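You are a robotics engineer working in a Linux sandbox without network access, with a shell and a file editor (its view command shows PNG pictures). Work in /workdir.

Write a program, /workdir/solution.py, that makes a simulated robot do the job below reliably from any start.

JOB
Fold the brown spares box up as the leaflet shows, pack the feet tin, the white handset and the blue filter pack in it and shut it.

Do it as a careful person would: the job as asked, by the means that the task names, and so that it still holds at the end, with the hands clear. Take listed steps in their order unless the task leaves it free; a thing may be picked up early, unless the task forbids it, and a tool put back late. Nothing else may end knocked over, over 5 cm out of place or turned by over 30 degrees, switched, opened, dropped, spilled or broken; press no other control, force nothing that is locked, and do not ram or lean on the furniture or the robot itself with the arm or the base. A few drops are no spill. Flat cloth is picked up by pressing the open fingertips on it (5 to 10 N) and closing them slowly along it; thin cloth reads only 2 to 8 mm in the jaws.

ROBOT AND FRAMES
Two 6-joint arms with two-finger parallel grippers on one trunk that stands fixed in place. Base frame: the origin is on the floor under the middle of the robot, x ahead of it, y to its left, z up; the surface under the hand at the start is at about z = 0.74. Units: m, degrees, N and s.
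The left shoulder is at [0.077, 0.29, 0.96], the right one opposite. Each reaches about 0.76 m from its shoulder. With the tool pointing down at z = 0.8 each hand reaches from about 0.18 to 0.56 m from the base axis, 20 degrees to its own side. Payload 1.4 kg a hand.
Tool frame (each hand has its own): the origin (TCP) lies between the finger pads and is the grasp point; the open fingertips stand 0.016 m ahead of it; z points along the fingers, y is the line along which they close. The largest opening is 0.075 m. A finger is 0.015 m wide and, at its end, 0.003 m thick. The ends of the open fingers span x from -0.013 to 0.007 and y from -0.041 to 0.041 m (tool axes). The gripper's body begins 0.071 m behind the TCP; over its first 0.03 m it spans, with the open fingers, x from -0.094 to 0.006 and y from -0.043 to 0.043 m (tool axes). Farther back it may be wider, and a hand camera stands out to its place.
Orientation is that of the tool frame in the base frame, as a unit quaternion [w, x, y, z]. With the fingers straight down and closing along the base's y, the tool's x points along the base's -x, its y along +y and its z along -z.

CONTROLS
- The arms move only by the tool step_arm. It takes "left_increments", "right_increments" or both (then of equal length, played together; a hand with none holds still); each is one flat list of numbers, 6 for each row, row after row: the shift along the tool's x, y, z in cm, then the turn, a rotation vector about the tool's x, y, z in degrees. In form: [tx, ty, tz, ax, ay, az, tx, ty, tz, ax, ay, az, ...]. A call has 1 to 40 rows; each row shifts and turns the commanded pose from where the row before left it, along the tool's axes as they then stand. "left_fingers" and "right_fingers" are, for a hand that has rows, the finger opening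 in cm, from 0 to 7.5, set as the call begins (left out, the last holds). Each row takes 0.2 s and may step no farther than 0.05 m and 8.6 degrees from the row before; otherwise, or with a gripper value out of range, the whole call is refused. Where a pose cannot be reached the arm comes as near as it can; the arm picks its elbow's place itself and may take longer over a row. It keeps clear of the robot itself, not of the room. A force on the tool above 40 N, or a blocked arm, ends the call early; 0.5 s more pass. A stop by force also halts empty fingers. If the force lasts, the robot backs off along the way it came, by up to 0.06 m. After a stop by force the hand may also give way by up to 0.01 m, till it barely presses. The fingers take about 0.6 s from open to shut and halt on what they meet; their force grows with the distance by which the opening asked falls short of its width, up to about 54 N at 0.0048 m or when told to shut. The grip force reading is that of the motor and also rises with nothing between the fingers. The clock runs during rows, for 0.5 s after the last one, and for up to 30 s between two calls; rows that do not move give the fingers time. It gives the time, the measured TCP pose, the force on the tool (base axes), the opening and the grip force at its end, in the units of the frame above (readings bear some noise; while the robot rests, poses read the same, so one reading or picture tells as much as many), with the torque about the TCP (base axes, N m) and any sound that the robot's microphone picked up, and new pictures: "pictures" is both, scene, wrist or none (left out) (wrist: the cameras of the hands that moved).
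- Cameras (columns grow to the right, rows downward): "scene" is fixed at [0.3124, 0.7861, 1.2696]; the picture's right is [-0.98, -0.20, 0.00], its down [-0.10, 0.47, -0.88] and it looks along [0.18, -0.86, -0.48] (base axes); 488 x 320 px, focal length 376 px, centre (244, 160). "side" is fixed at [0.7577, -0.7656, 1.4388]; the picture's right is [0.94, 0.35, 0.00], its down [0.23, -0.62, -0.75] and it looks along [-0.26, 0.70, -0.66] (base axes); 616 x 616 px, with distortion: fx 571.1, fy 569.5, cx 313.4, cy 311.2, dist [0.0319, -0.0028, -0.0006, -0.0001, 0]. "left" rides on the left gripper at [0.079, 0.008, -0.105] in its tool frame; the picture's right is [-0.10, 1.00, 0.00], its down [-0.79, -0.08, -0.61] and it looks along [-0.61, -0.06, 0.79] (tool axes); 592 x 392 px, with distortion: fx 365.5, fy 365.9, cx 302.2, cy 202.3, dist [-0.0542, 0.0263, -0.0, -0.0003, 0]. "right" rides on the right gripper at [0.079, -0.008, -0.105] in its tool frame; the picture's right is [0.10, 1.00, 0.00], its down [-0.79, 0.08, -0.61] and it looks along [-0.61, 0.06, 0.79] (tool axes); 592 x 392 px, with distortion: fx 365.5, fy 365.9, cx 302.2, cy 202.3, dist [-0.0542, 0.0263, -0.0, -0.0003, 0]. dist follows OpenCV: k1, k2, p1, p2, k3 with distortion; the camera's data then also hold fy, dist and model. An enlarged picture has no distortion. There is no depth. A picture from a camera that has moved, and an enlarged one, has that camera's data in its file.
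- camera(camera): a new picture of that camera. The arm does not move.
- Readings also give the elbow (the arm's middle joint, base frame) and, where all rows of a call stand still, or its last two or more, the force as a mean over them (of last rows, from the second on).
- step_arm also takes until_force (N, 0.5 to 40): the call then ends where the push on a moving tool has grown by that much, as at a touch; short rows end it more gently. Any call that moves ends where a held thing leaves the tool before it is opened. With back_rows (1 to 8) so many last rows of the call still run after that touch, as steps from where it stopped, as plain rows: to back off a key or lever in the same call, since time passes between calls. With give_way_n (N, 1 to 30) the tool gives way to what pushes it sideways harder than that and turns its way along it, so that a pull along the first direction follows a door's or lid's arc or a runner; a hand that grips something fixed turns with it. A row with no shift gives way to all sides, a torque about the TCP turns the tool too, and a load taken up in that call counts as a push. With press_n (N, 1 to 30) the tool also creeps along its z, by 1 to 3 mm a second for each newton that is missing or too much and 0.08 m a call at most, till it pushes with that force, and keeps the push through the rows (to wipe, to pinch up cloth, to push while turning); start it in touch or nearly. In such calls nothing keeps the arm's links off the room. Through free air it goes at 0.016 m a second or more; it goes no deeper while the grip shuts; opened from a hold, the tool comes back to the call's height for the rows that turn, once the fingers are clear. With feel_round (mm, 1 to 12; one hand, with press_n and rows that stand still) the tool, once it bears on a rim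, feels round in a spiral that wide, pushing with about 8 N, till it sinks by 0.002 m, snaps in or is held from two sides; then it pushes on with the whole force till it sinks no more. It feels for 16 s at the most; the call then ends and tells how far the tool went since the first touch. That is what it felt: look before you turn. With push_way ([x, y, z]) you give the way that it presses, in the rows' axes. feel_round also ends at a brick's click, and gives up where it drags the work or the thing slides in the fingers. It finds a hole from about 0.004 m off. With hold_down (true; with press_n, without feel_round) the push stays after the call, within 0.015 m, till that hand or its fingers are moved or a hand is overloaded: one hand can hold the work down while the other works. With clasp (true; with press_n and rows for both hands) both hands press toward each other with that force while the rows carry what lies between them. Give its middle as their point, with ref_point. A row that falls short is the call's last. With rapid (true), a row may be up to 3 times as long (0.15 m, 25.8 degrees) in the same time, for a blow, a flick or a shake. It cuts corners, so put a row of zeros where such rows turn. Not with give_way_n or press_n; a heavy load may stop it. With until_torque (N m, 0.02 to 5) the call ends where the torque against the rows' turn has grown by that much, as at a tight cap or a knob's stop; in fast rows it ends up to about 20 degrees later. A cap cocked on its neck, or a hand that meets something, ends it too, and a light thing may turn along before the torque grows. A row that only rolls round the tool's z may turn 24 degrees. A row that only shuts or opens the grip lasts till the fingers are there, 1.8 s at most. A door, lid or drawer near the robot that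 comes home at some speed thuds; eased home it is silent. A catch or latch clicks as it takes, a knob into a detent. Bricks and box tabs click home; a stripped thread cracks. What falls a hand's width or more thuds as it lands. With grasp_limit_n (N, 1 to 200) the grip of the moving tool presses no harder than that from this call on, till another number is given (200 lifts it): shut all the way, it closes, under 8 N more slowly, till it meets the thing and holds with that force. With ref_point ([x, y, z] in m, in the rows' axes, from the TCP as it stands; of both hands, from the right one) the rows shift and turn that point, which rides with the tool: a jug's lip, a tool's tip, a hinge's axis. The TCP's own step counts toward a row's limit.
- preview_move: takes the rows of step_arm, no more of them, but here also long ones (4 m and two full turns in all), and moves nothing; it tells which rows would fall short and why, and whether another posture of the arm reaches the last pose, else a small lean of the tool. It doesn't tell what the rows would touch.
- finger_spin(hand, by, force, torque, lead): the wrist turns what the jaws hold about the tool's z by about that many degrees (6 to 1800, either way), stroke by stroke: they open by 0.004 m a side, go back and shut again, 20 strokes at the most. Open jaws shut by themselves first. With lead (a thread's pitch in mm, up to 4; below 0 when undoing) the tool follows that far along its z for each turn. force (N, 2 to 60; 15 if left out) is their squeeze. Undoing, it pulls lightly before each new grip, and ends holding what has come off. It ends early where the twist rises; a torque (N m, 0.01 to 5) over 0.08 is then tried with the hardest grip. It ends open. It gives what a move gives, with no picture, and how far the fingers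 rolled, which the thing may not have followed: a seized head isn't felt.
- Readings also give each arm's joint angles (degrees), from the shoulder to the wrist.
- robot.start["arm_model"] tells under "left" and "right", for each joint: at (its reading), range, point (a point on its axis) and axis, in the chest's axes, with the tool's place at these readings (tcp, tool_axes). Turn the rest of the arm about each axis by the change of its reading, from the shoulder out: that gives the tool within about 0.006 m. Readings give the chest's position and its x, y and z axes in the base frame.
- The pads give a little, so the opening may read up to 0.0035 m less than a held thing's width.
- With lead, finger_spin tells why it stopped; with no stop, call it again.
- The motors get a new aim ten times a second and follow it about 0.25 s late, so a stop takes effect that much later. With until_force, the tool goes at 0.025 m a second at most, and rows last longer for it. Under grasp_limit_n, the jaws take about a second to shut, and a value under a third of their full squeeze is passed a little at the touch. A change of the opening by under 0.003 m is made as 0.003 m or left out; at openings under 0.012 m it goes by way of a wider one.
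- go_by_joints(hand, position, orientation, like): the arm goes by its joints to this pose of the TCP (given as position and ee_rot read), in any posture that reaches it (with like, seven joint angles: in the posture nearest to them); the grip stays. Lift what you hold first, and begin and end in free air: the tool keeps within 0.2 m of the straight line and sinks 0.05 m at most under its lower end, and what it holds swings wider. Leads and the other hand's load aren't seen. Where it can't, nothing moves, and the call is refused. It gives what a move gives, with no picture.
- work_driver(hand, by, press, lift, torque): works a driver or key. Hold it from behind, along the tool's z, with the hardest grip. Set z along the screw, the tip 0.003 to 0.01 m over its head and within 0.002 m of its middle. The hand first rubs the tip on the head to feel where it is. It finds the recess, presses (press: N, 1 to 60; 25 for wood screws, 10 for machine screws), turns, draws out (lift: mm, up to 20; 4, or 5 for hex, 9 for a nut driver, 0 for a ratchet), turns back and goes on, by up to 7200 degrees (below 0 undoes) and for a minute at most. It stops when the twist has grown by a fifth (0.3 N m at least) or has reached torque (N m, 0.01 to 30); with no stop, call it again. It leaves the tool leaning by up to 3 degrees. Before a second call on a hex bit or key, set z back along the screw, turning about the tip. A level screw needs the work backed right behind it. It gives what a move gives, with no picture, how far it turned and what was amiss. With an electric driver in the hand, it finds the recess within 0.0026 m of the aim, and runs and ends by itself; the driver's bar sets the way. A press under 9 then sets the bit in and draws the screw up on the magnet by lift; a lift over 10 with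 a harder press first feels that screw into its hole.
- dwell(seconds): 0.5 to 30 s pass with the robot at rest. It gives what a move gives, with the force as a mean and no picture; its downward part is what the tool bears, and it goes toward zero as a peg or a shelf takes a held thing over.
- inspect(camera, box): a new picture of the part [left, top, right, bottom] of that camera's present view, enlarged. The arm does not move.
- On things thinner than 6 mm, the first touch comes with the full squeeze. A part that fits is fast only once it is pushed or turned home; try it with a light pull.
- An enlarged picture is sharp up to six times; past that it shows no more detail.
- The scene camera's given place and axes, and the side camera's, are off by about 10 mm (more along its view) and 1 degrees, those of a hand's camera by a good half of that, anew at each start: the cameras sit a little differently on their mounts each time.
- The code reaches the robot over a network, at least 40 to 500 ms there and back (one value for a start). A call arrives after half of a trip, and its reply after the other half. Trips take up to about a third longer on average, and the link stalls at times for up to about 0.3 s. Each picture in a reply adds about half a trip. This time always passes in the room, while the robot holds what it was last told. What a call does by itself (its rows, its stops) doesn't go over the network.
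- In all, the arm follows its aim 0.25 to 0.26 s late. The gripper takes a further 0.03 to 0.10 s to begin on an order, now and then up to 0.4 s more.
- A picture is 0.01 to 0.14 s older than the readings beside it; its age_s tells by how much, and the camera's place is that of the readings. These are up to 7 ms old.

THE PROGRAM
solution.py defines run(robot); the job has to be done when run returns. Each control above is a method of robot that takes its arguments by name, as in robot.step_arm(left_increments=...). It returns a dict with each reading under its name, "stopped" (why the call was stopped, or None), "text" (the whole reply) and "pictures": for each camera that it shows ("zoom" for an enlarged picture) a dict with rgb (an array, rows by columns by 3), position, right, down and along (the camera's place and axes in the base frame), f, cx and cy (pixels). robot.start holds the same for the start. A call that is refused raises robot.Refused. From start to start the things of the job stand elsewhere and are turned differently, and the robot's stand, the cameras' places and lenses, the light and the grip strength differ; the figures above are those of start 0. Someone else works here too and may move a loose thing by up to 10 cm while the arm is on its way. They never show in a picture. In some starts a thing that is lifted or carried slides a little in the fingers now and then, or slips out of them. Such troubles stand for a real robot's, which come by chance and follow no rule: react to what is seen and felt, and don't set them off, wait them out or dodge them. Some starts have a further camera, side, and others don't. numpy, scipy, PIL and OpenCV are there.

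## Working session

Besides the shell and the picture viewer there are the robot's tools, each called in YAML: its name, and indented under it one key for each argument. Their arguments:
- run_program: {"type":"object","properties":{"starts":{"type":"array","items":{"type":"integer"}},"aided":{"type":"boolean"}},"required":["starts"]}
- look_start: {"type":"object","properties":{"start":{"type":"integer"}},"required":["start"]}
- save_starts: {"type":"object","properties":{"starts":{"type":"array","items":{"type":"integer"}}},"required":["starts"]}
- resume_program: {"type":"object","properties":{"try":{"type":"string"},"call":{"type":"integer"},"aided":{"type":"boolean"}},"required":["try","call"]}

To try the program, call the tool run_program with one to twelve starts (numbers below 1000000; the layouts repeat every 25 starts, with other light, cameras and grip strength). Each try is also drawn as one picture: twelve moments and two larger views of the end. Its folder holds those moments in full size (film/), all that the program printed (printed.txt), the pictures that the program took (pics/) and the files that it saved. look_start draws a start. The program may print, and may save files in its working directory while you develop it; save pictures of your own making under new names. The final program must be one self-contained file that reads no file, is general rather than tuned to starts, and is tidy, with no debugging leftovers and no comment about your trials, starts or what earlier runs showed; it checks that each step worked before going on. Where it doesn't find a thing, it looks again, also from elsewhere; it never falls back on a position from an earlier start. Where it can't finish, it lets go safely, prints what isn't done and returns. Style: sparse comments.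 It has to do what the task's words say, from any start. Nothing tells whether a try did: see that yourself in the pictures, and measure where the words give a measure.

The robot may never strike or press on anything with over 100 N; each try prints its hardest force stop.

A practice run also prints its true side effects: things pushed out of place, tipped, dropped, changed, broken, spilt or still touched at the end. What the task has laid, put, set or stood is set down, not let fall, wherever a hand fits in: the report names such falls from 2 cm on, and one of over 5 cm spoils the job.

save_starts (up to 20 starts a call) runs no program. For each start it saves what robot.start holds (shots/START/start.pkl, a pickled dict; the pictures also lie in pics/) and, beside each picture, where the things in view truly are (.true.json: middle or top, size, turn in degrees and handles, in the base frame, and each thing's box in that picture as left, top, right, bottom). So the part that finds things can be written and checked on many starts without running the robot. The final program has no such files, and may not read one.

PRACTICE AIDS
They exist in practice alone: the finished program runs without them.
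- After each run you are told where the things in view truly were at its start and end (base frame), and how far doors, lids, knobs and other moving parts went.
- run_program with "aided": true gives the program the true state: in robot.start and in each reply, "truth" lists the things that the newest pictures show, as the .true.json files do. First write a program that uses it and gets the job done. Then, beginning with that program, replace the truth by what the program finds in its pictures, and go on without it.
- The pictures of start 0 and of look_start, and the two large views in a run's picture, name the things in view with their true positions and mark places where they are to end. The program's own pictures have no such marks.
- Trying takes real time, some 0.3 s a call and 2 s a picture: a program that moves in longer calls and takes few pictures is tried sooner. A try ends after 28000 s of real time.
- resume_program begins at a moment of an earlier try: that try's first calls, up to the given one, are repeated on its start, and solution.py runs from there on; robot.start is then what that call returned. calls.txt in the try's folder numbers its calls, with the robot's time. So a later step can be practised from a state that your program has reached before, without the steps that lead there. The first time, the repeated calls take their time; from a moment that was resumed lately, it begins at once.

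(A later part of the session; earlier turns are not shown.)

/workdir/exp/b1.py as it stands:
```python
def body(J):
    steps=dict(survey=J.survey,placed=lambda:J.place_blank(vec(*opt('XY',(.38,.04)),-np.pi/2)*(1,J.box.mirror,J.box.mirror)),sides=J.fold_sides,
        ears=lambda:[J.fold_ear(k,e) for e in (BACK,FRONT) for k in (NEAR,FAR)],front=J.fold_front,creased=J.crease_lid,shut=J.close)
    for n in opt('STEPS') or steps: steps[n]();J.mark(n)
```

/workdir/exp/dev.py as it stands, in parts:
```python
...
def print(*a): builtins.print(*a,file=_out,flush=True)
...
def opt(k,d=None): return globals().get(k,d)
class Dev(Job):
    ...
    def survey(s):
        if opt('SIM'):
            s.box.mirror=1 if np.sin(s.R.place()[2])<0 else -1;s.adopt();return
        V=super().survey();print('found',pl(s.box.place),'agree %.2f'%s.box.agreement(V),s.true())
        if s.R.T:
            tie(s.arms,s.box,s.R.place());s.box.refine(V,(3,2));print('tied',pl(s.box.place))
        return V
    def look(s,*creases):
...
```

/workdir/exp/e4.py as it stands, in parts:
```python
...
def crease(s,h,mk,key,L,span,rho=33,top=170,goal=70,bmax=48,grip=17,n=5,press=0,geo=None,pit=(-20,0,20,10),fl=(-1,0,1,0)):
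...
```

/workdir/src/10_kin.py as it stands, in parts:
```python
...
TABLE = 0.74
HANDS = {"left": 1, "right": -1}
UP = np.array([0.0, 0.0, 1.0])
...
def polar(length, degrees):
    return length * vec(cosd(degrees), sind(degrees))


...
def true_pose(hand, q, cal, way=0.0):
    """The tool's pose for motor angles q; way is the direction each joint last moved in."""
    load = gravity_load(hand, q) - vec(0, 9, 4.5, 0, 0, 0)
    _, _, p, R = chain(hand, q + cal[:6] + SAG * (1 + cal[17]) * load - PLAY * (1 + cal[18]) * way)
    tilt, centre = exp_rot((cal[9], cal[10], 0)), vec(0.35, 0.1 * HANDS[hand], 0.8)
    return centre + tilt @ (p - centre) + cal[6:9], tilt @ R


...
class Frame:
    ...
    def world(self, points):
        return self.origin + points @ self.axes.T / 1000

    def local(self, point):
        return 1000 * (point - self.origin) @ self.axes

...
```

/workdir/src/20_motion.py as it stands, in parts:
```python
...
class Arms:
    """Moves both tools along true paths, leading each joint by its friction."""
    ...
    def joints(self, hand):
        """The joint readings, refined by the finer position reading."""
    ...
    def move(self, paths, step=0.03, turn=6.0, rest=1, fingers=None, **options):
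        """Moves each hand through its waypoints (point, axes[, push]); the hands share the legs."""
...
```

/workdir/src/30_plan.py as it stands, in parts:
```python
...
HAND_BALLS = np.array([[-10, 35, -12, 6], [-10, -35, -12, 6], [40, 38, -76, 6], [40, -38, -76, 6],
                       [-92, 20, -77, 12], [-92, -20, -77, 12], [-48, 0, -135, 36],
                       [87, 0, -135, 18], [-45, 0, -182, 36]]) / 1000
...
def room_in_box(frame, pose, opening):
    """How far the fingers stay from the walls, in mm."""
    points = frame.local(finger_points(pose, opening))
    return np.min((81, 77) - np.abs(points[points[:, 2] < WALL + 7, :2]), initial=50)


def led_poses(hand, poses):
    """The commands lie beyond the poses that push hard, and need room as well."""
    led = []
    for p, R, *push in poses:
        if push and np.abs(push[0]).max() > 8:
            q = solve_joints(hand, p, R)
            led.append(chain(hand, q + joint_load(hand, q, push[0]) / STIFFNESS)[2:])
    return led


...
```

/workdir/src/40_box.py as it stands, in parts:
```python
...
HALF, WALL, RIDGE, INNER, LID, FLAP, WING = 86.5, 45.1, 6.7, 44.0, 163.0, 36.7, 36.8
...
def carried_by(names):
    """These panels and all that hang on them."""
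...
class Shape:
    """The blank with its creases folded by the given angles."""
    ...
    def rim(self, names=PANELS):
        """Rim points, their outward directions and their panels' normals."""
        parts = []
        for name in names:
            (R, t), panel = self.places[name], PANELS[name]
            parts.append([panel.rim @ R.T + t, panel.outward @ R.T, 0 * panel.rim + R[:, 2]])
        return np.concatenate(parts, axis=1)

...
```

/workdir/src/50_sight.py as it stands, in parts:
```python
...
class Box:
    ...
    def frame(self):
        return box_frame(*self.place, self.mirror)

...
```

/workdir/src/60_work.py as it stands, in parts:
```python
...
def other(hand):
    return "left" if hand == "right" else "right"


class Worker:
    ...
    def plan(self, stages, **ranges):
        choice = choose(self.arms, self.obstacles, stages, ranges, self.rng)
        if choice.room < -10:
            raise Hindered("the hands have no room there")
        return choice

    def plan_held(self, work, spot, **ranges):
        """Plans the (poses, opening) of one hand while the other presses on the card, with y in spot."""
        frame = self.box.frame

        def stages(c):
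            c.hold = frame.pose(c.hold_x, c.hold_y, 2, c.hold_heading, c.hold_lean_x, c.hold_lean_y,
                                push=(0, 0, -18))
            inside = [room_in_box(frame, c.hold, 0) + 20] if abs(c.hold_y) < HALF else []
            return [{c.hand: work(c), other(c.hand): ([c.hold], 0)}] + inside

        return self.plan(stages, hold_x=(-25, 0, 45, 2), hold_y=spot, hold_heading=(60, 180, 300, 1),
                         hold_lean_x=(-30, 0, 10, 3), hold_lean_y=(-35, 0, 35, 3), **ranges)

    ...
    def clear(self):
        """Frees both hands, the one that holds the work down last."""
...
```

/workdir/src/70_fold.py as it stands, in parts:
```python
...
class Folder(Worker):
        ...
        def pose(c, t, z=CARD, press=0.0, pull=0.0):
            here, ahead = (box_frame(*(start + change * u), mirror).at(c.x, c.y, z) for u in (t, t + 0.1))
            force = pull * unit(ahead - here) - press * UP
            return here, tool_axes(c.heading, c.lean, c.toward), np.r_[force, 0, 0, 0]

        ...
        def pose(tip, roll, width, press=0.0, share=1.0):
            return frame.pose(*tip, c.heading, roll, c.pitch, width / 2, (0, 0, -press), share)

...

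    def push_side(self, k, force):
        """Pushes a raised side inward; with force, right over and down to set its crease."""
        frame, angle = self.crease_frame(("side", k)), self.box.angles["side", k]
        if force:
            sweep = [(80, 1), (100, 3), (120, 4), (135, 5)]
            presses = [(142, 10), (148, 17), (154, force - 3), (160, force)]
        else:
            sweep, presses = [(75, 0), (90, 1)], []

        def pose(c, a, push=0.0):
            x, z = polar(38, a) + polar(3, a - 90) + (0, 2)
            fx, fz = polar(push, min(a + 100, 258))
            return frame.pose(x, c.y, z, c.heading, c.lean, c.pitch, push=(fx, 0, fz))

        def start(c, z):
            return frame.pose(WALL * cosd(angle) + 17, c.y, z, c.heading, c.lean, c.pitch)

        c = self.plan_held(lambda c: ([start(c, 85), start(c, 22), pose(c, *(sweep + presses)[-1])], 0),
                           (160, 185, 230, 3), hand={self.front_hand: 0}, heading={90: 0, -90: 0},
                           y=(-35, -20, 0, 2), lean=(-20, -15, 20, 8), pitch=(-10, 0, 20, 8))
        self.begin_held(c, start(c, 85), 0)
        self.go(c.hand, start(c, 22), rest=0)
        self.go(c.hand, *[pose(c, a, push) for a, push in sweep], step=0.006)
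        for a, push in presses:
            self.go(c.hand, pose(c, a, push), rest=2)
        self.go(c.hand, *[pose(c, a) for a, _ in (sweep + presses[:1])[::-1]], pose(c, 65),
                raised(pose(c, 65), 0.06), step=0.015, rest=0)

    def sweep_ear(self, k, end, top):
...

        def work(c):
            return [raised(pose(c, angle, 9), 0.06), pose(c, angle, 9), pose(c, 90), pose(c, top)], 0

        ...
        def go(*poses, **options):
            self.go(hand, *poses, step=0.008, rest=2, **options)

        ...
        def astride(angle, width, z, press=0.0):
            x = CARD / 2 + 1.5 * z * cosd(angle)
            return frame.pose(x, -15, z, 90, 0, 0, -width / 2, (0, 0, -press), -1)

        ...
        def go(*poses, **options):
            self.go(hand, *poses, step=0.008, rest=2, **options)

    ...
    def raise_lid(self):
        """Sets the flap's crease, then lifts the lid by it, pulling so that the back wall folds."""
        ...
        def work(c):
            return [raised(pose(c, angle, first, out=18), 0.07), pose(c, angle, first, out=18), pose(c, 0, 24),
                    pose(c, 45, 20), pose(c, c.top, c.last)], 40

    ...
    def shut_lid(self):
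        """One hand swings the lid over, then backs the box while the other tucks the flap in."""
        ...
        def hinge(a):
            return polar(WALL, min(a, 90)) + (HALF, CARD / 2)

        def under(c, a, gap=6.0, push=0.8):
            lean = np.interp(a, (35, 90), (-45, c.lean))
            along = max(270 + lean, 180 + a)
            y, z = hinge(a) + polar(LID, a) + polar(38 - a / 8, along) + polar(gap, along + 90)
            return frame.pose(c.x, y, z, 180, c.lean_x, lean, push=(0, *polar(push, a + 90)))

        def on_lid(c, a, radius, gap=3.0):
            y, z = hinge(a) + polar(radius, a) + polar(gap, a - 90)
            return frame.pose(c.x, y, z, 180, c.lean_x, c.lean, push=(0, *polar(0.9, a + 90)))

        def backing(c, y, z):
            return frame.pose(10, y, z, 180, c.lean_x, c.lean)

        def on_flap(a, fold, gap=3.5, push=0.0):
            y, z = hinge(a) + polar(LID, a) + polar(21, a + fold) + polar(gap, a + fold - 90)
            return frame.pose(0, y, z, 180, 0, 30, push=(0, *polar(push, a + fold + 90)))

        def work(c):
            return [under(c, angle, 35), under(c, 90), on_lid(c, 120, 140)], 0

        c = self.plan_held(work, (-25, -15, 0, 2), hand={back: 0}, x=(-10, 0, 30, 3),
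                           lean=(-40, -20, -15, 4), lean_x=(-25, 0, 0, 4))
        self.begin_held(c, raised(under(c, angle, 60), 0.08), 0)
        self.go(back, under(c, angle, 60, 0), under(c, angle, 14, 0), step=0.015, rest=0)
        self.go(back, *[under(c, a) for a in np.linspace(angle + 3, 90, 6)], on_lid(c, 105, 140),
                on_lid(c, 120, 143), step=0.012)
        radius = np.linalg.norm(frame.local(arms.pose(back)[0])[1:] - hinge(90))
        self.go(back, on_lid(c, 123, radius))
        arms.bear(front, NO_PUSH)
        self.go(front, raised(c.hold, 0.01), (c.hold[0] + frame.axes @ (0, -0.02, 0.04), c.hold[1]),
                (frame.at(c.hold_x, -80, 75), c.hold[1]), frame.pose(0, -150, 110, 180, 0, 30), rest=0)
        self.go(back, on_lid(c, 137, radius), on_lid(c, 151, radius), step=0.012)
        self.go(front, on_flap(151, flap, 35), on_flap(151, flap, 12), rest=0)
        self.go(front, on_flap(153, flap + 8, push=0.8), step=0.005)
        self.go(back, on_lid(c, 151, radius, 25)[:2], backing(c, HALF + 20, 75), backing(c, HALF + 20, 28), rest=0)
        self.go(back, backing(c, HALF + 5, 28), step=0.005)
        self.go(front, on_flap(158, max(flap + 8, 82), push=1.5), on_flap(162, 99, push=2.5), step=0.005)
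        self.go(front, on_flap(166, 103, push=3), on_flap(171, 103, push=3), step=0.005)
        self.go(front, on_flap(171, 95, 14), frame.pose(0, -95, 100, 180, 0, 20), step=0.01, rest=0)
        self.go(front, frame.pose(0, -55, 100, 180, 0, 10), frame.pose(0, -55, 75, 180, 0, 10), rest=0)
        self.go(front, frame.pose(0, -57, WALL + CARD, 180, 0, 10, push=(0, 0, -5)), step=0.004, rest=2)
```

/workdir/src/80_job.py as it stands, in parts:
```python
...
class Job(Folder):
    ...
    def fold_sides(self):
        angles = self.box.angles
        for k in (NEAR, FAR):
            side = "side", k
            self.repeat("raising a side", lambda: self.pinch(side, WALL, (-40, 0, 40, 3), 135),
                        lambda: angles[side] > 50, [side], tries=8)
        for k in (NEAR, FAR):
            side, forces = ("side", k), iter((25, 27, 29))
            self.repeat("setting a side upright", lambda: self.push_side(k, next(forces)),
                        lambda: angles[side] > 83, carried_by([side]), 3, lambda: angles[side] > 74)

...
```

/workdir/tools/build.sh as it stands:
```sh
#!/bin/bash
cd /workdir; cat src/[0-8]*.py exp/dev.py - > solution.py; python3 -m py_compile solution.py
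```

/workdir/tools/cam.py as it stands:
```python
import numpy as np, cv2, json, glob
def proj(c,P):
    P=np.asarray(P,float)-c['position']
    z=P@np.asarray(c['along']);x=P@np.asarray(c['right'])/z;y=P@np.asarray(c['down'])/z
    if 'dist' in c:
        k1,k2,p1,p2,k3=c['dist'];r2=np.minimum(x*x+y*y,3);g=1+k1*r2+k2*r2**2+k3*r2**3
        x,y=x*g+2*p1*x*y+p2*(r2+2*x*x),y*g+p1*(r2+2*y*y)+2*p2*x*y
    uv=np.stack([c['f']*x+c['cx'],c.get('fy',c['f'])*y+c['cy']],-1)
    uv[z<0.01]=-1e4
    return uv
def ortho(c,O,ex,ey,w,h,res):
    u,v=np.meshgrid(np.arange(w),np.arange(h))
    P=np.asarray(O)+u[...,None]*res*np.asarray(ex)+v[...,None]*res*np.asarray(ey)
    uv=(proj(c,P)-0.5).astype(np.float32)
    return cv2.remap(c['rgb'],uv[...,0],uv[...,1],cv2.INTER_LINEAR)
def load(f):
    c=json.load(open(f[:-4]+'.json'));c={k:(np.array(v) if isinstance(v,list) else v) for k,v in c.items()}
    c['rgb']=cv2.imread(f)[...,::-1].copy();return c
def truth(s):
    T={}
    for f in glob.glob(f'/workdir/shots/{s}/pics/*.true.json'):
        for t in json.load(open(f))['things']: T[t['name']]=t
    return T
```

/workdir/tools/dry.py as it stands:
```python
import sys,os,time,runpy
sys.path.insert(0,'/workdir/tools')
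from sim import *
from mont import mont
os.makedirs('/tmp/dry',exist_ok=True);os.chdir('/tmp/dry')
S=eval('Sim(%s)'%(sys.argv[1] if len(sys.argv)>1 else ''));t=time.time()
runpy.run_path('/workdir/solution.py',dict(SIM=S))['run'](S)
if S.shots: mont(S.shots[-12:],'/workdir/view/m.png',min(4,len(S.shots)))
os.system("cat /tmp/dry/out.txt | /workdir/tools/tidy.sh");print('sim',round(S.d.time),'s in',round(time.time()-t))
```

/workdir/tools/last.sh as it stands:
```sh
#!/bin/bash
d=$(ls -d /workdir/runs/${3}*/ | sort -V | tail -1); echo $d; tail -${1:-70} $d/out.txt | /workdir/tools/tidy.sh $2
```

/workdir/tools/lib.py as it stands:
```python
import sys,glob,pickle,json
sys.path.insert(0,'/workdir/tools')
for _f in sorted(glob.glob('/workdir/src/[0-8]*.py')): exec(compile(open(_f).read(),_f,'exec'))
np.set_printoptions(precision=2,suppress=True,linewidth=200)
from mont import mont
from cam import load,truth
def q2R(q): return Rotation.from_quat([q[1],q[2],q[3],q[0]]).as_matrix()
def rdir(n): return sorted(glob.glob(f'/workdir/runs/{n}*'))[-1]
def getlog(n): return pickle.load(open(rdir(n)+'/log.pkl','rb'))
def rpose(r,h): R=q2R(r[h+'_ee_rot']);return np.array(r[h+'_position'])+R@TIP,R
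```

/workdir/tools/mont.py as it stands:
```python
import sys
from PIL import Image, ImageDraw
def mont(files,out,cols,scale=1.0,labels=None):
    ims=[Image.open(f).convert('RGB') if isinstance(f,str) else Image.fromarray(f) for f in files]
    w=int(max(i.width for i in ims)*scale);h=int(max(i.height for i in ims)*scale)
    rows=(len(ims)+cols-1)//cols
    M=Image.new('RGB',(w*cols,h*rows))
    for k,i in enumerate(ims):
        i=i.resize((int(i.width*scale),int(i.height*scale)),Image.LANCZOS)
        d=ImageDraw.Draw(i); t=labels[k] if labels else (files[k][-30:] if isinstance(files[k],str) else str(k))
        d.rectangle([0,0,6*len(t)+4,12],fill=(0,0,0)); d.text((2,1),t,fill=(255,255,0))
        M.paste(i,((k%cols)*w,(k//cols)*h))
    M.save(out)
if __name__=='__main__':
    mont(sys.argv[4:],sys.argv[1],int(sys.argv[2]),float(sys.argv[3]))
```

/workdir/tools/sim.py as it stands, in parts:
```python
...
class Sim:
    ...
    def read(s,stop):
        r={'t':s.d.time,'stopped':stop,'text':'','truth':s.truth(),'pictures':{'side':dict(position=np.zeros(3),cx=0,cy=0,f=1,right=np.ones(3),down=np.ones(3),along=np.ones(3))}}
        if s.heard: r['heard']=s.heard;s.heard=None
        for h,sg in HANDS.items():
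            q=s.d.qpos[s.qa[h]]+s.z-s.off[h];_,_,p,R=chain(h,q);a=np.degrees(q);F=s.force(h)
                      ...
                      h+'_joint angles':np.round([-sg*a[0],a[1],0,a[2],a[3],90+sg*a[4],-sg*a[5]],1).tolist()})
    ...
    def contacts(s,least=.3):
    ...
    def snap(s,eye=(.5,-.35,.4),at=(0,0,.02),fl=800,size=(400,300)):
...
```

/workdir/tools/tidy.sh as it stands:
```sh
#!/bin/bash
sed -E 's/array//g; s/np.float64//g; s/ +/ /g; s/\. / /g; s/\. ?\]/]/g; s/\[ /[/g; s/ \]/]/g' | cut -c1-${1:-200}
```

```bash
cd /workdir && python3 - <<'E'
p='src/70_fold.py';s=open(p).read()
s=s.replace('''            self.go(c.hand, pose(c, a, push), rest=2)
''','''            self.go(c.hand, pose(c, a, push), rest=2)
            if frame.local(self.arms.pose(c.hand)[0])[2] < depth:
                break
''')
s=s.replace('''    def push_side(self, k, force):
        """Pushes a raised side inward; with force, right over and down to set its crease."""''','''    def push_side(self, k, depth=None):
        """Pushes a raised side inward; given a depth, right over and down to it, to set its crease."""''')
s=s.replace('''        if force:
            sweep = [(80, 1), (100, 3), (120, 4), (135, 5)]
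            presses = [(142, 10), (148, 17), (154, force - 3), (160, force)]''','''        if depth:
            sweep = [(80, 1), (100, 3), (120, 4), (135, 5)]
            presses = [(142, 10), (146, 14), (148, 17), (152, 20), (154, 23), (157, 25), (160, 27), (160, 30)]''')
open(p,'w').write(s)
p='src/80_job.py';s=open(p).read()
s=s.replace('side, forces = ("side", k), iter((25, 27, 29))','side, depths = ("side", k), iter((22, 19, 16))').replace("next(forces)","next(depths)")
open(p,'w').write(s)
E
(echo "VERBOSE=0;XY=(.385,.05);STEPS=['survey','ears','front','creased','shut'];TRACE=()"; cat exp/b1.py) | tools/build.sh; python3 tools/dry.py "box=(.385,.05,180),mu=(.8,.5,1),pre={'side':156}"
```

```text
== survey 0
22 > at=385,51,-90.1 sN=88 eNb=11 sF=86 
44 > at=385,51,-90.0 sN=79 eNb=99 
66 > sF=81 eFb=78 
88 > sF=76 eFb=84 
110 > eFb=90 
132 > eNf=100 
154 > eNb=98 sF=80 eFf=81 
176 > sF=76 eFf=93 
== ears 176
 plan pinch left 90 y=-12 pitch=15 room=13
198 > at=385,54,-90.0 ridge=4 inner=2 
 plan pinch left 90 y=-12 pitch=15 room=13
220 > at=385,57,-90.1 ridge=9 
 plan pinch left 90 y=-12 pitch=15 room=13
242 > at=385,61,-90.1 inner=5 
 plan pinch left 90 y=-12 pitch=15 room=13
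264 > at=385,65,-90.3 inner=9 
 plan pinch left 90 y=-12 pitch=15 room=13
286 > at=385,68,-90.3 inner=10 
 plan pinch left 90 y=-12 pitch=15 room=13
308 > at=384,73,-90.3 inner=11 
 plan pinch left 90 y=-12 pitch=15 room=13
330 > at=384,77,-90.3 
 plan pinch left 90 y=-12 pitch=15 room=13
352 > at=384,81,-90.4 ridge=10 inner=10 
Traceback (most recent call last):
 File "/workdir/solution.py", line 1384, in run
 File "/workdir/solution.py", line 1392, in body
 File "/workdir/solution.py", line 1268, in fold_front
 File "/workdir/solution.py", line 924, in repeat
<run_path>.Failed: lifting the inner wall's edge

end 352 at=384,81,-90.4 ridge=10 inner=10 sN=79 eNf=100 eNb=98 sF=76 eFf=93 eFb=90
sim 354 s in 27
```

```bash
cd /workdir && (echo "VERBOSE=0;XY=(.385,.05);STEPS=['survey','front'];TRACE=()"; cat exp/b1.py) | tools/build.sh; python3 tools/dry.py "box=(.385,.05,180),mu=(.8,.5,1),pre={'side':156,'ear':165,'inner wall':45,'wall top':22}"; (echo "VERBOSE=0;XY=(.385,.05);STEPS=['survey','creased','shut'];TRACE=()"; cat exp/b1.py) | tools/build.sh; python3 tools/dry.py "box=(.385,.05,180),mu=(.8,.5,1),latch=True,pre={'side':156,'ear':170}"
```

```text
== survey 0
 plan crease_ridge hold_x=4 hold_y=36 hold_heading=144 hold_lean_x=-21 hold_lean_y=-11 left room=20
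44 > at=385,50,-90.0 front=36 ridge=48 inner=19 sN=86 eNf=92 eNb=92 sF=86 eFf=92 eFb=92 
 heard click, click
108 > front=90 ridge=91 inner=90 sN=89 eNf=90 sF=89 eFf=90 
== front 108
end 108 at=385,50,-90.0 front=90 ridge=91 inner=90 sN=89 eNf=90 eNb=92 sF=89 eFf=90 eFb=92
sim 100 s in 10
== survey 0
 plan pinch right -90 y=223 pitch=8 room=16
24 > at=382,50,-90.7 front=90 ridge=90 inner=90 flap=1 sN=89 wN=14 eNf=90 eNb=95 sF=89 eFf=90 eFb=95 
 plan pinch right -90 y=222 pitch=11 room=12
46 > at=382,50,-90.8 wN=30 
 plan pinch right -90 y=222 pitch=11 room=12
72 > at=383,50,-90.7 wN=65 
 plan pinch right -90 y=222 pitch=11 room=13
100 > wN=93 
122 > at=385,49,-90.7 wF=10 
144 > at=382,52,-91.5 flap=0 wF=27 
172 > at=381,53,-92.3 eNb=94 wF=68 eFb=94 
200 > at=379,53,-92.3 wF=94 
 plan pinch right 90 y=-12 pitch=13 room=14
222 > at=379,48,-92.4 flap=13 
 plan pinch right 90 y=-12 pitch=13 room=14
244 > at=379,50,-92.7 flap=27 
 plan pinch right 90 y=-12 pitch=13 room=14
268 > at=378,47,-92.5 flap=41 
== creased 268
298 > at=379,49,-94.0 back=29 lid=-1 flap=63 
346 > at=376,98,-92.7 back=44 lid=42 flap=58 eNb=89 eFb=89 
394 > at=378,114,-93.0 back=45 lid=43 flap=61 wN=89 eNb=95 wF=90 eFb=94 
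442 > at=366,157,-92.7 back=46 lid=41 flap=54 wN=88 eNb=91 wF=93 eFb=92 
shutting the lid: a pose is out of the right hand's reach
466 > at=367,156,-93.8 back=39 lid=42 flap=58 eNb=96 eFb=100 
Traceback (most recent call last):
 File "/workdir/solution.py", line 1384, in run
 File "/workdir/solution.py", line 1392, in body
 File "/workdir/solution.py", line 1290, in close
 File "/workdir/solution.py", line 924, in repeat
<run_path>.Failed: shutting the lid

end 466 at=367,156,-93.8 front=90 ridge=90 inner=90 back=39 lid=42 flap=58 sN=89 wN=88 eNf=90 eNb=96 sF=89 wF=93 eFf=90 eFb=100
sim 426 s in 39
```

```bash
cd /workdir && cat > exp/b5.py <<'E'
def body(J):
    J.survey();J.raise_lid();J.clear();J.look()
    if opt('SIM'):
        g=J.go
        def go(*a,**k):
            g(*a,**k);print('      ',SIM.contacts());SIM.snap(eye=(.6,-.1,.12),at=(0,0,.07),fl=520,size=(330,250))
        J.go=go
    J.shut_lid();J.__dict__.pop('go',0);J.clear();J.look()
E
(echo "VERBOSE=1;TRACE=('shut_lid',)"; cat exp/b5.py) | tools/build.sh; python3 tools/dry.py "box=(.385,.05,180),mu=(.8,.5,1),latch=True,pre={'side':156,'ear':170,'wing':160,'flap':80}" | sed -E "s/'(right|left) (front ear|side)\|[a-z ]*': [0-9.]*,? ?//g; s/'base\|inner wall': [0-9.]*,? ?//" | tail -42
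```

```text
 plan raise_lid hold_x=0.14 hold_y=-15 hold_heading=187 hold_lean_x=-1 hold_lean_y=-0.075 right x=1 top=77 last=12 lean_x=-16 room=25
30 > at=384,50,-91.7 front=90 ridge=90 inner=90 back=28 lid=-1 flap=63 sN=89 wN=89 eNf=90 eNb=94 sF=89 wF=89 eFf=90 eFb=94 
 plan shut_lid hold_x=0.87 hold_y=-15 hold_heading=205 hold_lean_x=-2 hold_lean_y=20 right x=1 lean=-20 lean_x=-0.84 room=25
 34 shut_ l [1 -16 14] w-3 [-1 -0 2] 
 {}
 36 shut_ l [-0 -15 4] w-3 [-1 -0 2] 
 {'base|leftf-1': 0.8, }
 42 shut_ r [1 257 62] w-3 [-3 2 -1] 
 {'base|leftf1': 3.9, 'base|leftf-1': 13.6, }
 44 shut_ r [1 21 169] w-3 [3 4 -1] at=384,50,-91.5 back=91 lid=28
 {'base|leftf1': 4.1, 'base|leftf-1': 14.0, 'back wall|right back ear': 0.6, 'back wall|left back ear': 0.6
 46 shut_ r [1 19 168] w-3 [0 3 3] lid=29
 {'base|leftf1': 4.7, 'base|leftf-1': 15.9, 'back wall|right back ear': 0.6, 'back wall|left back ear': 0.6
 50 shut_ l [-1 -151 111] w-3 [3 1 -0] at=383,51,-92.0 lid=31 wN=88
 {'back wall|right back ear': 0.3, 'back wall|left back ear': 0.3, 'lid|rightf-1': 0.9}
 52 shut_ r [1 -33 118] w-3 [4 4 1] lid=59
 {'back wall|right back ear': 0.3, 'back wall|left back ear': 0.3, 'lid|rightf-1': 0.9}
 54 shut_ l [1 -80 124] w-3 [-0 -1 2] 
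 {'back wall|right back ear': 0.3, 'back wall|left back ear': 0.3, 'lid|rightf-1': 0.9}
 56 shut_ l [-0 -76 111] w-3 [-0 -1 3] back=87 lid=64 flap=66
 {'lid flap|leftf1': 0.8}
 58 shut_ r [10 108 27] w-3 [-0 -0 2] lid=65
 {'lid flap|leftf1': 0.9}
 60 shut_ r [10 91 29] w-3 [3 2 1] 
 {'lid flap|leftf1': 0.9}
 62 shut_ l [-1 -74 80] w-3 [-0 -3 3] at=383,50,-92.0 back=84 lid=76 flap=84 eNb=89 eFb=89
 {'right back ear|right lid wing': 1.2, 'left back ear|left lid wing': 1.1, 'back wall|rightf-1': 0.5, 'lid
 64 shut_ l [-2 -75 57] w-3 [-0 -3 4] at=383,48,-92.3 back=85 lid=82 flap=89
 {'right back ear|right lid wing': 1.6, 'left back ear|left lid wing': 1.5, 'inner wall|lid flap': 1.1, 'ba
 66 shut_ l [-0 -95 99] w-3 [0 -0 -2] at=384,49,-92.3 front=89 back=81 lid=62 flap=58
 {'wall top|right front ear': 0.4, 'wall top|left front ear': 0.4, }
 68 shut_ l [2 -54 75] w-3 [-0 -0 1] at=383,97,-91.3 front=90 back=44 lid=42
 {'wall top|right front ear': 0.4, 'wall top|left front ear': 0.4, }
 70 shut_ l [6 -63 38] w-3 [-0 0 2] 
 {}
78 > at=383,97,-91.3 back=44 lid=42 flap=58 wN=88 eNb=89 eFb=89 
end 78 at=383,97,-91.3 front=90 ridge=90 inner=90 back=44 lid=42 flap=58 sN=89 wN=88 eNf=90 eNb=89 sF=89 wF=89 eFf=90 eFb=89
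sim 87 s in 12
```

View /workdir/view/m.png

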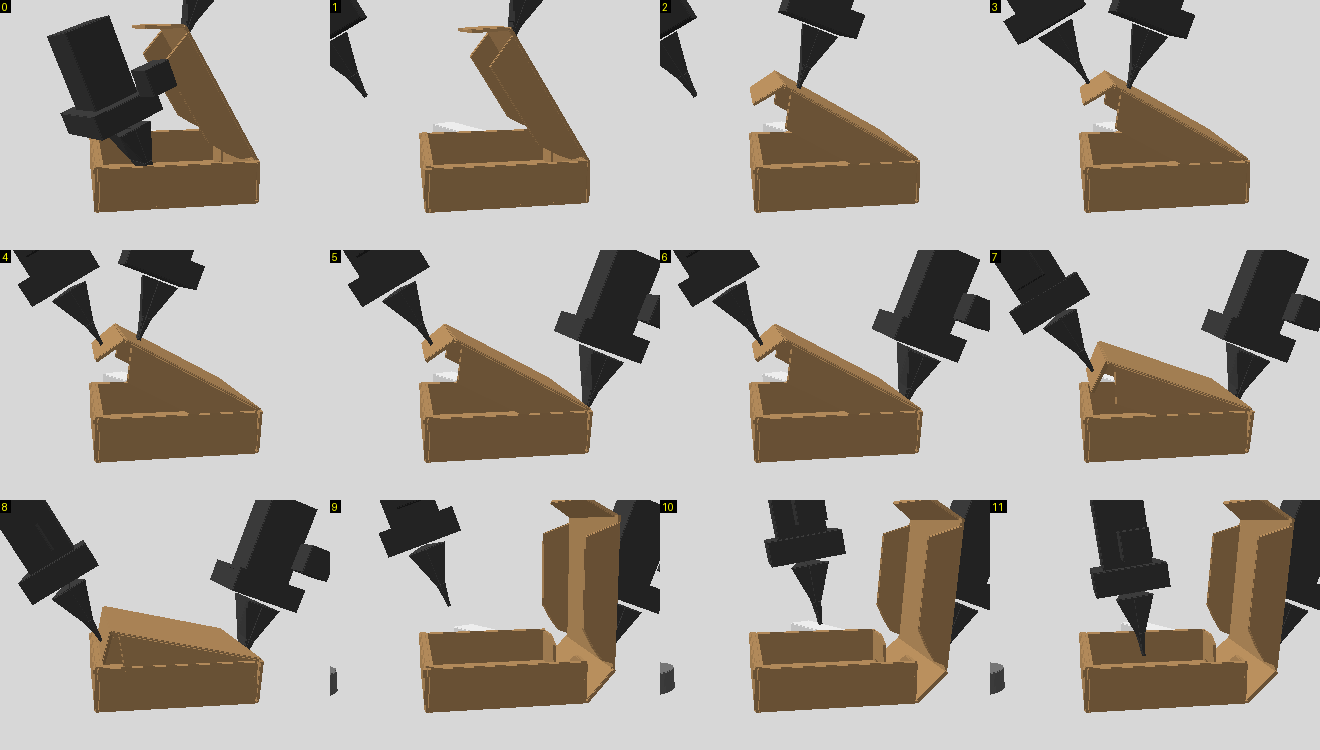

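```bash
cd /workdir && python3 - <<'E'
p='src/70_fold.py';s=open(p).read()
a=s.index("        def on_flap(a, fold");b=s.index("        def work(c):\n            return [under(c, angle, 35)")
s=s[:a]+'''        def astride(y, z, lean, push=(0, 0)):
            y, z = polar(16, lean) + (y, z)
            return frame.pose(0, y, z, 180, 0, lean, push=(0, *push))

        def on_flap(a, fold, gap=2.5, push=0.0):
            tip = hinge(a) + polar(LID, a) + polar(20, a + fold) + polar(gap, a + fold - 90)
            return astride(*tip, max(a - 134, 27), polar(push, a + fold + 90))

'''+s[b:]
a=s.index("        self.go(front, on_flap(151, flap, 35)")
s=s[:a]+'''        self.go(front, on_flap(151, flap, 35), on_flap(151, flap, 12), fingers=30, rest=0)
        self.go(front, on_flap(153, flap + 8, push=0.8), step=0.005)
        self.go(back, on_lid(c, 151, radius, 25)[:2], backing(c, HALF + 20, 75), backing(c, HALF + 20, 34), rest=0)
        self.go(back, backing(c, HALF + 4, 34), step=0.005)
        self.go(front, on_flap(158, max(flap + 8, 82), push=1.5), on_flap(162, 99, push=3), step=0.005)
        self.go(front, on_flap(166, 103, push=3), on_flap(170, 100, push=3), step=0.005)
        self.go(front, astride(-81, 54, 20), astride(-83, 52, 0), astride(-83, 49, -3, (0, -6)), step=0.005, rest=2)
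'''
s=s.replace("on_lid(c, 105, 140),\n                on_lid(c, 120, 143)","on_lid(c, 105, 128),\n                on_lid(c, 120, 130)").replace("on_lid(c, 120, 140)","on_lid(c, 120, 130)").replace("polar(38 - a / 8, along)","polar(36, along)")
open(p,'w').write(s)
p='exp/b5.py';s=open(p).read()
s=s.replace("print('      ',SIM.contacts())","print('      ',{k:v for k,v in SIM.contacts().items() if 'lid' in k})");open(p,'w').write(s)
E
(echo "VERBOSE=1;TRACE=('shut_lid',)"; cat exp/b5.py) | tools/build.sh; python3 tools/dry.py "box=(.385,.05,180),mu=(.8,.5,1),latch=True,pre={'side':156,'ear':170,'wing':160,'flap':80}" | tail -24
```

```text
 {'lid|rightf-1': 8.9, 'lefttool|right lid wing': 7.3}
 46 shut_ r [-5 42 165] w-3 [5 11 6] lid=21 wN=84
 {'lid|rightf-1': 9.8, 'lefttool|right lid wing': 8.1}
 50 shut_ l [-0 -151 111] w-3 [3 1 -0] at=387,47,-81.7 lid=31 wN=82
 {'lid|rightf-1': 0.9}
 52 shut_ r [-3 -21 110] w-3 [4 4 0] at=387,47,-82.1 lid=60 wN=87
 {'lid|rightf-1': 0.8}
 54 shut_ l [1 -65 132] w30 [-0 -1 2] at=387,47,-81.9
 {'lid|rightf-1': 0.8}
 56 shut_ l [-1 -60 118] w30 [-0 -1 3] back=88 lid=63 flap=65
 {'lid flap|leftf1': 1.1}
 58 shut_ r [10 108 33] w-3 [-0 -0 2] lid=64
 {'lid flap|leftf1': 1.1}
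 60 shut_ r [9 97 35] w-3 [3 4 2] back=89 lid=63 flap=67
 {'lid flap|leftf1': 1.3}
 62 shut_ l [-1 -61 89] w30 [0 -3 3] at=387,47,-82.0 back=84 lid=77 flap=78 eNb=89 eFb=89
 {'right back ear|right lid wing': 1.3, 'left back ear|left lid wing': 1.2, 'lid flap|leftf1': 2.8}
 64 shut_ l [-1 -62 71] w30 [0 -3 4] at=387,46,-82.0 back=85 lid=82 flap=88
 {'right back ear|right lid wing': 1.5, 'left back ear|left lid wing': 1.4, 'inner wall|lid flap': 0.8, 'lid|leftf-1': 0.8, 'lid flap|leftf1': 3.6}
 66 shut_ l [-2 -61 78] w30 [5 -4 17] front=88 ridge=92 lid=83 flap=85
 {'right side|right lid wing': 0.3, 'right back ear|right lid wing': 2.8, 'left back ear|left lid wing': 5.1, 'wall top|lid flap': 1.7, 'inner wall|lid flap': 15.1, 'lid|leftf-1': 17.1}
74 > at=387,41,-83.6 back=43 lid=39 flap=58 wN=88 eNb=89 eFb=89 
end 74 at=387,41,-83.6 front=90 ridge=90 inner=90 back=43 lid=39 flap=58 sN=89 wN=88 eNf=90 eNb=89 sF=89 wF=89 eFf=90 eFb=89
sim 83 s in 13
```

```bash
cd /workdir && python3 - <<'E'
p='src/60_work.py';s=open(p).read()
old=s[s.index("    def plan_held("):s.index("    def go(")]
new='''    def plan_held(self, work, spot, avoid=None, **ranges):
        """Plans the (poses, opening) of one hand while the other presses on the card, with y in spot."""
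        frame = self.box.frame

        def stages(c):
            c.hold = frame.pose(c.hold_x, c.hold_y, 2, c.hold_heading, c.hold_lean_x, c.hold_lean_y,
                                push=(0, 0, -18))
            yield {c.hand: work(c), other(c.hand): ([c.hold], 0)}
            if abs(c.hold_y) < HALF:
                yield room_in_box(frame, c.hold, 0) + 20
            if avoid is not None:
                yield room_from(avoid, c.hold)

        return self.plan(stages, hold_x=(-25, 0, 45, 2), hold_y=spot, hold_heading=(60, 180, 300, 1),
                         hold_lean_x=(-30, 0, 10, 3), hold_lean_y=(-35, 0, 35, 3), **ranges)

'''
s=s.replace(old,new);open(p,'w').write(s)
p='src/30_plan.py';s=open(p).read()
s=s.replace('''def led_poses(''','''def room_from(points, pose):
    """How far the hand's body and camera stay from the points, in mm."""
    balls = pose[0] + HAND_BALLS[2:, :3] @ pose[1].T
    return 1000 * (cdist(points, balls) - HAND_BALLS[2:, 3]).min()


def led_poses(''');open(p,'w').write(s)
p='src/70_fold.py';s=open(p).read()
s=s.replace('''        c = self.plan_held(work, (-25, -15, 0, 2), hand={back: 0}, x=(-10, 0, 30, 3),''','''        halfway = frame.world(Shape({**self.box.angles, "back": 90, "lid": 25}).rim(carried_by(["lid"]))[0])
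        c = self.plan_held(work, (-25, -15, 0, 2), halfway, hand={back: 0}, x=(-10, 0, 30, 3),''')
s=s.replace("on_lid(c, 105, 128),\n                on_lid(c, 120, 130)","on_lid(c, 100, 128),\n                on_lid(c, 112, 130)").replace("on_lid(c, 120, 130)","on_lid(c, 115, 130)").replace("on_lid(c, 123, radius)","on_lid(c, 115, radius)").replace("on_lid(c, 137, radius), on_lid","on_lid(c, 127, radius), on_lid(c, 139, radius), on_lid")
open(p,'w').write(s)
E
(echo "VERBOSE=1;TRACE=('shut_lid',)"; cat exp/b5.py) | tools/build.sh; python3 tools/dry.py "box=(.385,.05,180),mu=(.8,.5,1),latch=True,pre={'side':156,'ear':170,'wing':160,'flap':80}" | tail -32 | grep -v '{}'
```

```text
 plan shut_lid hold_x=0.079 hold_y=-18 hold_heading=189 hold_lean_x=-5 hold_lean_y=17 right x=1 lean=-20 lean_x=0 room=25
 34 shut_ l [1 -19 14] w-3 [-0 -0 2] 
 36 shut_ l [-1 -18 4] w-3 [-1 -0 2] 
 42 shut_ r [1 256 61] w-3 [-3 2 -1] 
 44 shut_ r [1 43 167] w-3 [4 4 -1] at=384,50,-91.5 back=91 lid=20
 {'lid|rightf-1': 1.0}
 46 shut_ r [1 37 165] w-3 [3 4 0] lid=23
 {'lid|rightf-1': 1.0}
 50 shut_ l [-1 -152 111] w-3 [3 1 -0] 
 {'lid|rightf-1': 0.9}
 52 shut_ r [1 -24 113] w-3 [4 4 1] lid=59
 {'lid|rightf-1': 1.0}
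 54 shut_ l [1 -65 132] w30 [-0 -1 2] 
 {'lid|rightf-1': 1.0}
 56 shut_ l [-0 -60 118] w30 [-0 -1 3] back=87 lid=65 flap=66
 {'lid flap|leftf1': 1.1}
 58 shut_ r [10 108 34] w-3 [-0 -0 2] back=86
 {'lid flap|leftf1': 1.1}
 60 shut_ r [9 91 35] w-3 [3 2 1] 
 {'lid flap|leftf1': 1.2}
 62 shut_ l [-1 -60 90] w30 [-0 -3 3] at=384,49,-92.0 back=84 lid=76 flap=80 eNb=89 eFb=89
 {'right back ear|right lid wing': 1.3, 'left back ear|left lid wing': 1.3, 'lid|leftf-1': 0.3, 'lid flap|leftf1': 2.8}
 64 shut_ l [-2 -62 71] w30 [-0 -3 3] at=384,48,-92.0 back=85 lid=82 flap=88
 {'right back ear|right lid wing': 1.4, 'left back ear|left lid wing': 1.4, 'inner wall|lid flap': 0.5, 'lid|leftf-1': 0.7, 'lid flap|leftf1': 3.2}
 66 shut_ l [-3 -61 78] w30 [5 -4 20] front=89 ridge=92 lid=83 flap=85
 {'right back ear|right lid wing': 5.6, 'left back ear|left lid wing': 2.8, 'wall top|lid flap': 1.8, 'inner wall|lid flap': 14.4, 'lid|leftf-1': 19.0}
74 > at=384,42,-92.0 back=43 lid=40 flap=58 eNb=89 eFb=89 
end 74 at=384,42,-92.0 front=90 ridge=90 inner=90 back=43 lid=40 flap=58 sN=89 wN=89 eNf=90 eNb=89 sF=89 wF=89 eFf=90 eFb=89
sim 82 s in 13
```

```bash
cd /workdir && python3 - <<'E'
p='src/70_fold.py';s=open(p).read()
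a=s.index("        self.go(front, on_flap(158, max(flap + 8, 82)")
s=s[:a]+'''        tuck = [on_flap(158, max(flap + 8, 82), push=1.5), on_flap(162, 104, push=4)]
        arms.move({front: tuck, back: [backing(c, HALF + 3, 34, push) for push in (1.5, 4)]}, step=0.005)
        self.go(front, on_flap(166, 112, push=4), on_flap(170, 110, push=4), step=0.005)
        self.go(front, astride(-76, 54, 25), astride(-83, 52, 0), astride(-83, 49, -3, (0, -6)), step=0.005, rest=2)
        self.go(back, backing(c, HALF + 15, 34))
'''
s=s.replace('''        def backing(c, y, z):
            return frame.pose(10, y, z, 180, c.lean_x, c.lean)''','''        def backing(c, y, z, push=0.0):
            return frame.pose(10, y, z, 180, c.lean_x, c.lean, push=(0, -push, 0))''')
open(p,'w').write(s)
E
(echo "VERBOSE=1;TRACE=('shut_lid',)"; cat exp/b5.py) | tools/build.sh; python3 tools/dry.py "box=(.385,.05,180),mu=(.8,.5,1),latch=True,pre={'side':156,'ear':170,'wing':160,'flap':80}" | tail -9 | grep -v '{}'
```

```text
 64 shut_ l [-1 -59 71] w30 [0 -4 3] at=384,50,-91.7 back=85 lid=81 flap=101 eNb=89 eFb=89
 {'right back ear|right lid wing': 1.0, 'left back ear|left lid wing': 1.0, 'lid|leftf-1': 1.1, 'lid flap|leftf1': 4.7}
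 66 shut_ l [-1 -68 47] w30 [3 -2 5] at=383,52,-92.0 ridge=91 back=88 lid=93 flap=84 eNb=90 eFb=90
 {'inner wall|lid flap': 1.7, 'lid|leftf-1': 0.4}
 68 shut_ r [10 102 33] w-3 [-3 -2 -1] back=87 lid=94 eNb=89 eFb=89
 {'right back ear|right lid wing': 0.3, 'left back ear|left lid wing': 0.3, 'inner wall|lid flap': 1.3, 'lid|leftf-1': 0.5}
76 > at=383,52,-92.0 ridge=91 back=87 lid=93 flap=84 eNb=89 eFb=89 
end 76 at=383,52,-92.0 front=90 ridge=91 inner=90 back=87 lid=93 flap=84 sN=89 wN=89 eNf=90 eNb=89 sF=89 wF=89 eFf=90 eFb=89
sim 83 s in 12
```

```bash
cd /workdir; (echo "TRUTH=1;XY=(.385,.05)"; cat exp/b1.py) | tools/build.sh
```

```text
(no output)
```

run_program:
  starts: [0]
  aided: true

```text
start 0: the program ran to its end; ended at 1033 s after 822 calls; force stops 1, the hardest at 40 N; side effects: ft tee was pushed out of place; picture: runs/047_start0/film.png
truly, at the start (base frame, m): brown spares box middle [0.451, -0.047, 0.742], turned -158.0 degrees; feet tin middle [0.399, 0.304, 0.752], turned -49.0 degrees; brown spares box inside top [0.451, -0.048, 0.744], turned -158.0 degrees; white handset middle [0.643, 0.059, 0.748], turned 117.0 degrees; blue filter pack middle [0.663, -0.431, 0.75], turned -158.0 degrees; brown spares box right back ear middle [0.39, -0.188, 0.742], turned to -0.0 degrees (shut 90.0, open 0.0); brown spares box inner wall middle [0.391, 0.102, 0.742], turned to -0.0 degrees (shut 90.0, open 0.0); brown spares box right side middle [0.349, -0.088, 0.742], turned to 0.1 degrees (shut 90.0, open 0.0); brown spares box wall top middle [0.4, 0.079, 0.742], turned to -0.0 degrees (shut 90.0, open 0.0); brown spares box right front ear middle [0.308, 0.016, 0.742], turned to 0.0 degrees (shut 90.0, open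 0.0); brown spares box front wall middle [0.41, 0.055, 0.742], turned to -0.0 degrees (shut 90.0, open 0.0); brown spares box right lid wing middle [0.44, -0.285, 0.742], turned to 0.0 degrees (shut 90.0, open 0.0); brown spares box back wall middle [0.492, -0.148, 0.742], turned to 0.0 degrees (shut 90.0, open 0.0); brown spares box left front ear middle [0.51, 0.098, 0.743], turned to -0.0 degrees (shut 90.0, open 0.0); brown spares box lid middle [0.531, -0.245, 0.742], turned to -0.0 degrees (shut 90.0, open 0.0); brown spares box left back ear middle [0.592, -0.107, 0.743], turned to -0.0 degrees (shut 90.0, open 0.0)
truly, at the end (base frame, m): brown spares box middle [0.386, 0.07, 0.742], turned -177.0 degrees; feet tin middle [0.399, 0.3, 0.752], turned -48.0 degrees; brown spares box inside top [0.386, 0.069, 0.743], turned -177.0 degrees; white handset middle [0.643, 0.059, 0.748], turned 117.0 degrees; blue filter pack middle [0.663, -0.431, 0.75], turned -158.0 degrees; brown spares box lid flap middle [0.401, -0.242, 0.742], turned to 0.8 degrees (shut 90.0, open 0.0); brown spares box wall top middle [0.382, 0.154, 0.787], turned to 88.8 degrees (shut 90.0, open 0.0); brown spares box right front ear middle [0.324, 0.151, 0.765], turned to 89.6 degrees (shut 90.0, open 0.0); brown spares box right lid wing middle [0.297, -0.15, 0.742], turned to 0.8 degrees (shut 90.0, open 0.0); brown spares box front wall middle [0.382, 0.157, 0.764], turned to 89.3 degrees (shut 90.0, open 0.0); brown spares box inner wall middle [0.383, 0.15, 0.765], turned to 90.2 degrees (shut 90.0, open 0.0); brown spares box lid middle [0.396, -0.143, 0.742], turned to 0.0 degrees (shut 90.0, open 0.0); brown spares box left front ear middle [0.441, 0.156, 0.765], turned to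 89.6 degrees (shut 90.0, open 0.0); brown spares box right side middle [0.3, 0.066, 0.764], turned to 89.1 degrees (shut 90.0, open 0.0); brown spares box left lid wing middle [0.496, -0.141, 0.742], turned to 1.6 degrees (shut 90.0, open 0.0); folded orange t-shirt middle [0.433, -0.508, 0.771], turned -89.0 degrees
truly, parts that move: brown spares box right back ear turns from 90 (shut) to 0 (open) degrees: -0 at the start, -23.9 to 172 on the way, 91.3 at the end; brown spares box inner wall turns from 90 (shut) to 0 (open) degrees: -0 at the start, -0.1 to 108.7 on the way, 90.2 at the end; brown spares box right side turns from 90 (shut) to 0 (open) degrees: 0.1 at the start, 0.1 to 147.3 on the way, 89.1 at the end; brown spares box wall top turns from 90 (shut) to 0 (open) degrees: -0 at the start, -0 to 93.4 on the way, 88.8 at the end; brown spares box right front ear turns from 90 (shut) to 0 (open) degrees: 0 at the start, -23.7 to 172 on the way, 89.6 at the end; brown spares box front wall turns from 90 (shut) to 0 (open) degrees: -0 at the start, -0 to 90.2 on the way, 89.3 at the end; brown spares box right lid wing turns from 90 (shut) to 0 (open) degrees: 0 at the start, 0 to 1.2 on the way, 0.8 at the end; brown spares box back wall turns from 90 (shut) to 0 (open) degrees: 0 at the start, -0.2 to 0.2 on the way, -0 at the end
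```

```bash
cd /workdir && tools/last.sh 80 150
```

```text
/workdir/runs/047_start0/
found 462,-46,-67.7 agree 0.99 at=451,-47,-68.0
tied 451,-47,-68.0
== survey 26
 [32] STOP stopped in row 5 (left hand): the force on the tool passed its limit at 40 N (the readings
sliding the blank within reach: stopped in row 5 (left hand): the force on the tool passed its limit at 40 N (the readings are from after the stop); t
40 > at=450,-47,-68.1 flap=1 wF=2 
52 > at=390,36,-80.7 
64 > at=384,53,-85.0 
76 > at=387,53,-86.8 
== placed 76
 plan pinch left 90 y=-1 pitch=0.46 room=8
98 > at=388,52,-87.0 sN=18 eFb=1 
 plan pinch left 90 y=-10 pitch=-0.26 room=9
120 > at=390,53,-86.8 sN=34 
 plan pinch left 90 y=-15 pitch=-0.07 room=11
148 > at=389,53,-86.8 sN=66 
170 > at=389,53,-86.9 sF=18 
194 > at=383,51,-85.9 sF=33 
222 > at=383,51,-85.8 sF=61 
251 > sN=85 eNf=-8 eNb=-9 
280 > sF=84 eFf=-6 eFb=-6 
== sides 280
302 > at=385,58,-86.4 eNb=18 sF=83 
324 > sN=68 eNb=92 
346 > sF=71 eFb=82 
368 > sF=68 eFb=88 
390 > eNf=92 
412 > sF=67 eFf=81 
434 > eFf=90 
== ears 434
 plan pinch left 90 y=-12 pitch=15 room=13
456 > at=385,62,-86.3 ridge=2 inner=6 
 plan pinch left 90 y=-12 pitch=15 room=13
478 > at=385,64,-86.6 ridge=3 inner=12 eNb=91 
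 plan pinch left 90 y=-12 pitch=15 room=13
500 > at=386,66,-86.8 inner=16 
 plan pinch left 90 y=-12 pitch=15 room=13
522 > at=386,69,-87.0 ridge=4 inner=21 
543 > sN=85 
564 > sF=84 
 plan crease_ridge hold_x=-0.35 hold_y=34 hold_heading=174 hold_lean_x=0.42 hold_lean_y=-23 left room=19
608 > at=386,69,-87.1 front=21 ridge=45 inner=20 
 heard click, click
672 > at=387,70,-87.4 front=89 ridge=89 inner=90 sN=89 eNf=90 sF=89 
== front 672
 plan pinch right 90 y=226 pitch=-8 room=17
694 > at=387,70,-87.3 
 plan pinch right 90 y=227 pitch=-8 room=16
 [704] STOP stopped in row 3 (right hand): the arm was blocked (hand on something outside); the comman
folding a wing of the lid: stopped in row 3 (right hand): the arm was blocked (hand on something outside); the commanded pose is now the measured one
712 > wN=1 
 plan pinch right 90 y=227 pitch=-8 room=16
734 > 
 plan pinch right 90 y=225 pitch=-8 room=16
756 > at=386,70,-87.1 
 plan pinch right 90 y=227 pitch=-8 room=16
778 > 
 plan pinch right 90 y=227 pitch=-8 room=16
800 > 
 plan pinch right 90 y=226 pitch=-8 room=16
822 > 
Traceback (most recent call last):
 File "solution.py", line 1398, in run
 File "solution.py", line 1406, in body
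 File "solution.py", line 1296, in crease_lid
 File "solution.py", line 933, in repeat
<run_path>.Failed: folding a wing of the lid

end 822 at=386,70,-87.1 front=89 ridge=89 inner=90 flap=1 sN=89 wN=1 eNf=90 eNb=91 sF=89 wF=2 eFf=90 eFb=88
```

```bash
cd /workdir && cat > tools/calls.py <<'E'
exec(open('/workdir/tools/lib.py').read())
L=getlog(sys.argv[1]);a,b=int(sys.argv[2]),int(sys.argv[3]);cal=pickle.load(open(rdir(sys.argv[1])+'/looks.pkl','rb'))['cal']
for i in range(a,min(b+1,len(L))):
    n,k,r=L[i]
    if n=='preview_move': continue
    print(i,*[f"{h[0]} {np.round(1000*(true_pose(h,Arms.joints(SimpleNamespace(reading=r),h),cal[h])[0]-TABLE*UP)).astype(int)} w{1000*r[h+'_gripper_width']:.0f} {np.round(r[h+'_force']).astype(int)}" for h in HANDS if h+'_increments' in k or k.get('hand')==h],(r['stopped'] or '')[:50])
E
python3 tools/calls.py 047 26 34 | tools/tidy.sh; python3 tools/calls.py 047 673 690 | tools/tidy.sh; ls runs/047_start0/pics | wc -l; ls runs/047_start0/pics | tail -4
```

```text
26 l [297 306 209] w75 [0 0 -1] r [302 -298 213] w75 [0 0 -1] 
28 l [407 -29 78] w0 [-3 5 0] r [497 -275 85] w0 [-2 0 1] 
30 l [404 -27 9] w0 [1 0 1] r [498 -275 12] w0 [0 1 1] 
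32 l [408 -32 2] w0 [2 0 0] r [501 -274 0] w0 [2 0 2] stopped in row 5 (left hand): the force on the too
33 l [409 -31 2] w0 [1 1 1] 
34 l [412 -32 96] w0 [-3 2 0] 
674 r [299 -160 80] w75 [0 0 1] 
676 r [299 -160 11] w75 [0 -1 1] 
678 r [301 -159 2] w75 [0 -1 4] 
680 r [303 -163 0] w74 [-5 -2 22] 
682 r [307 -163 -1] w64 [-8 -1 25] 
684 r [317 -162 14] w53 [1 1 26] 
686 r [312 -160 11] w59 [1 1 16] 
688 r [306 -161 6] w67 [0 0 19] 
690 r [302 -161 2] w75 [0 -1 10] 
196
880_left.json
880_left.png
880_right.json
880_right.png
```

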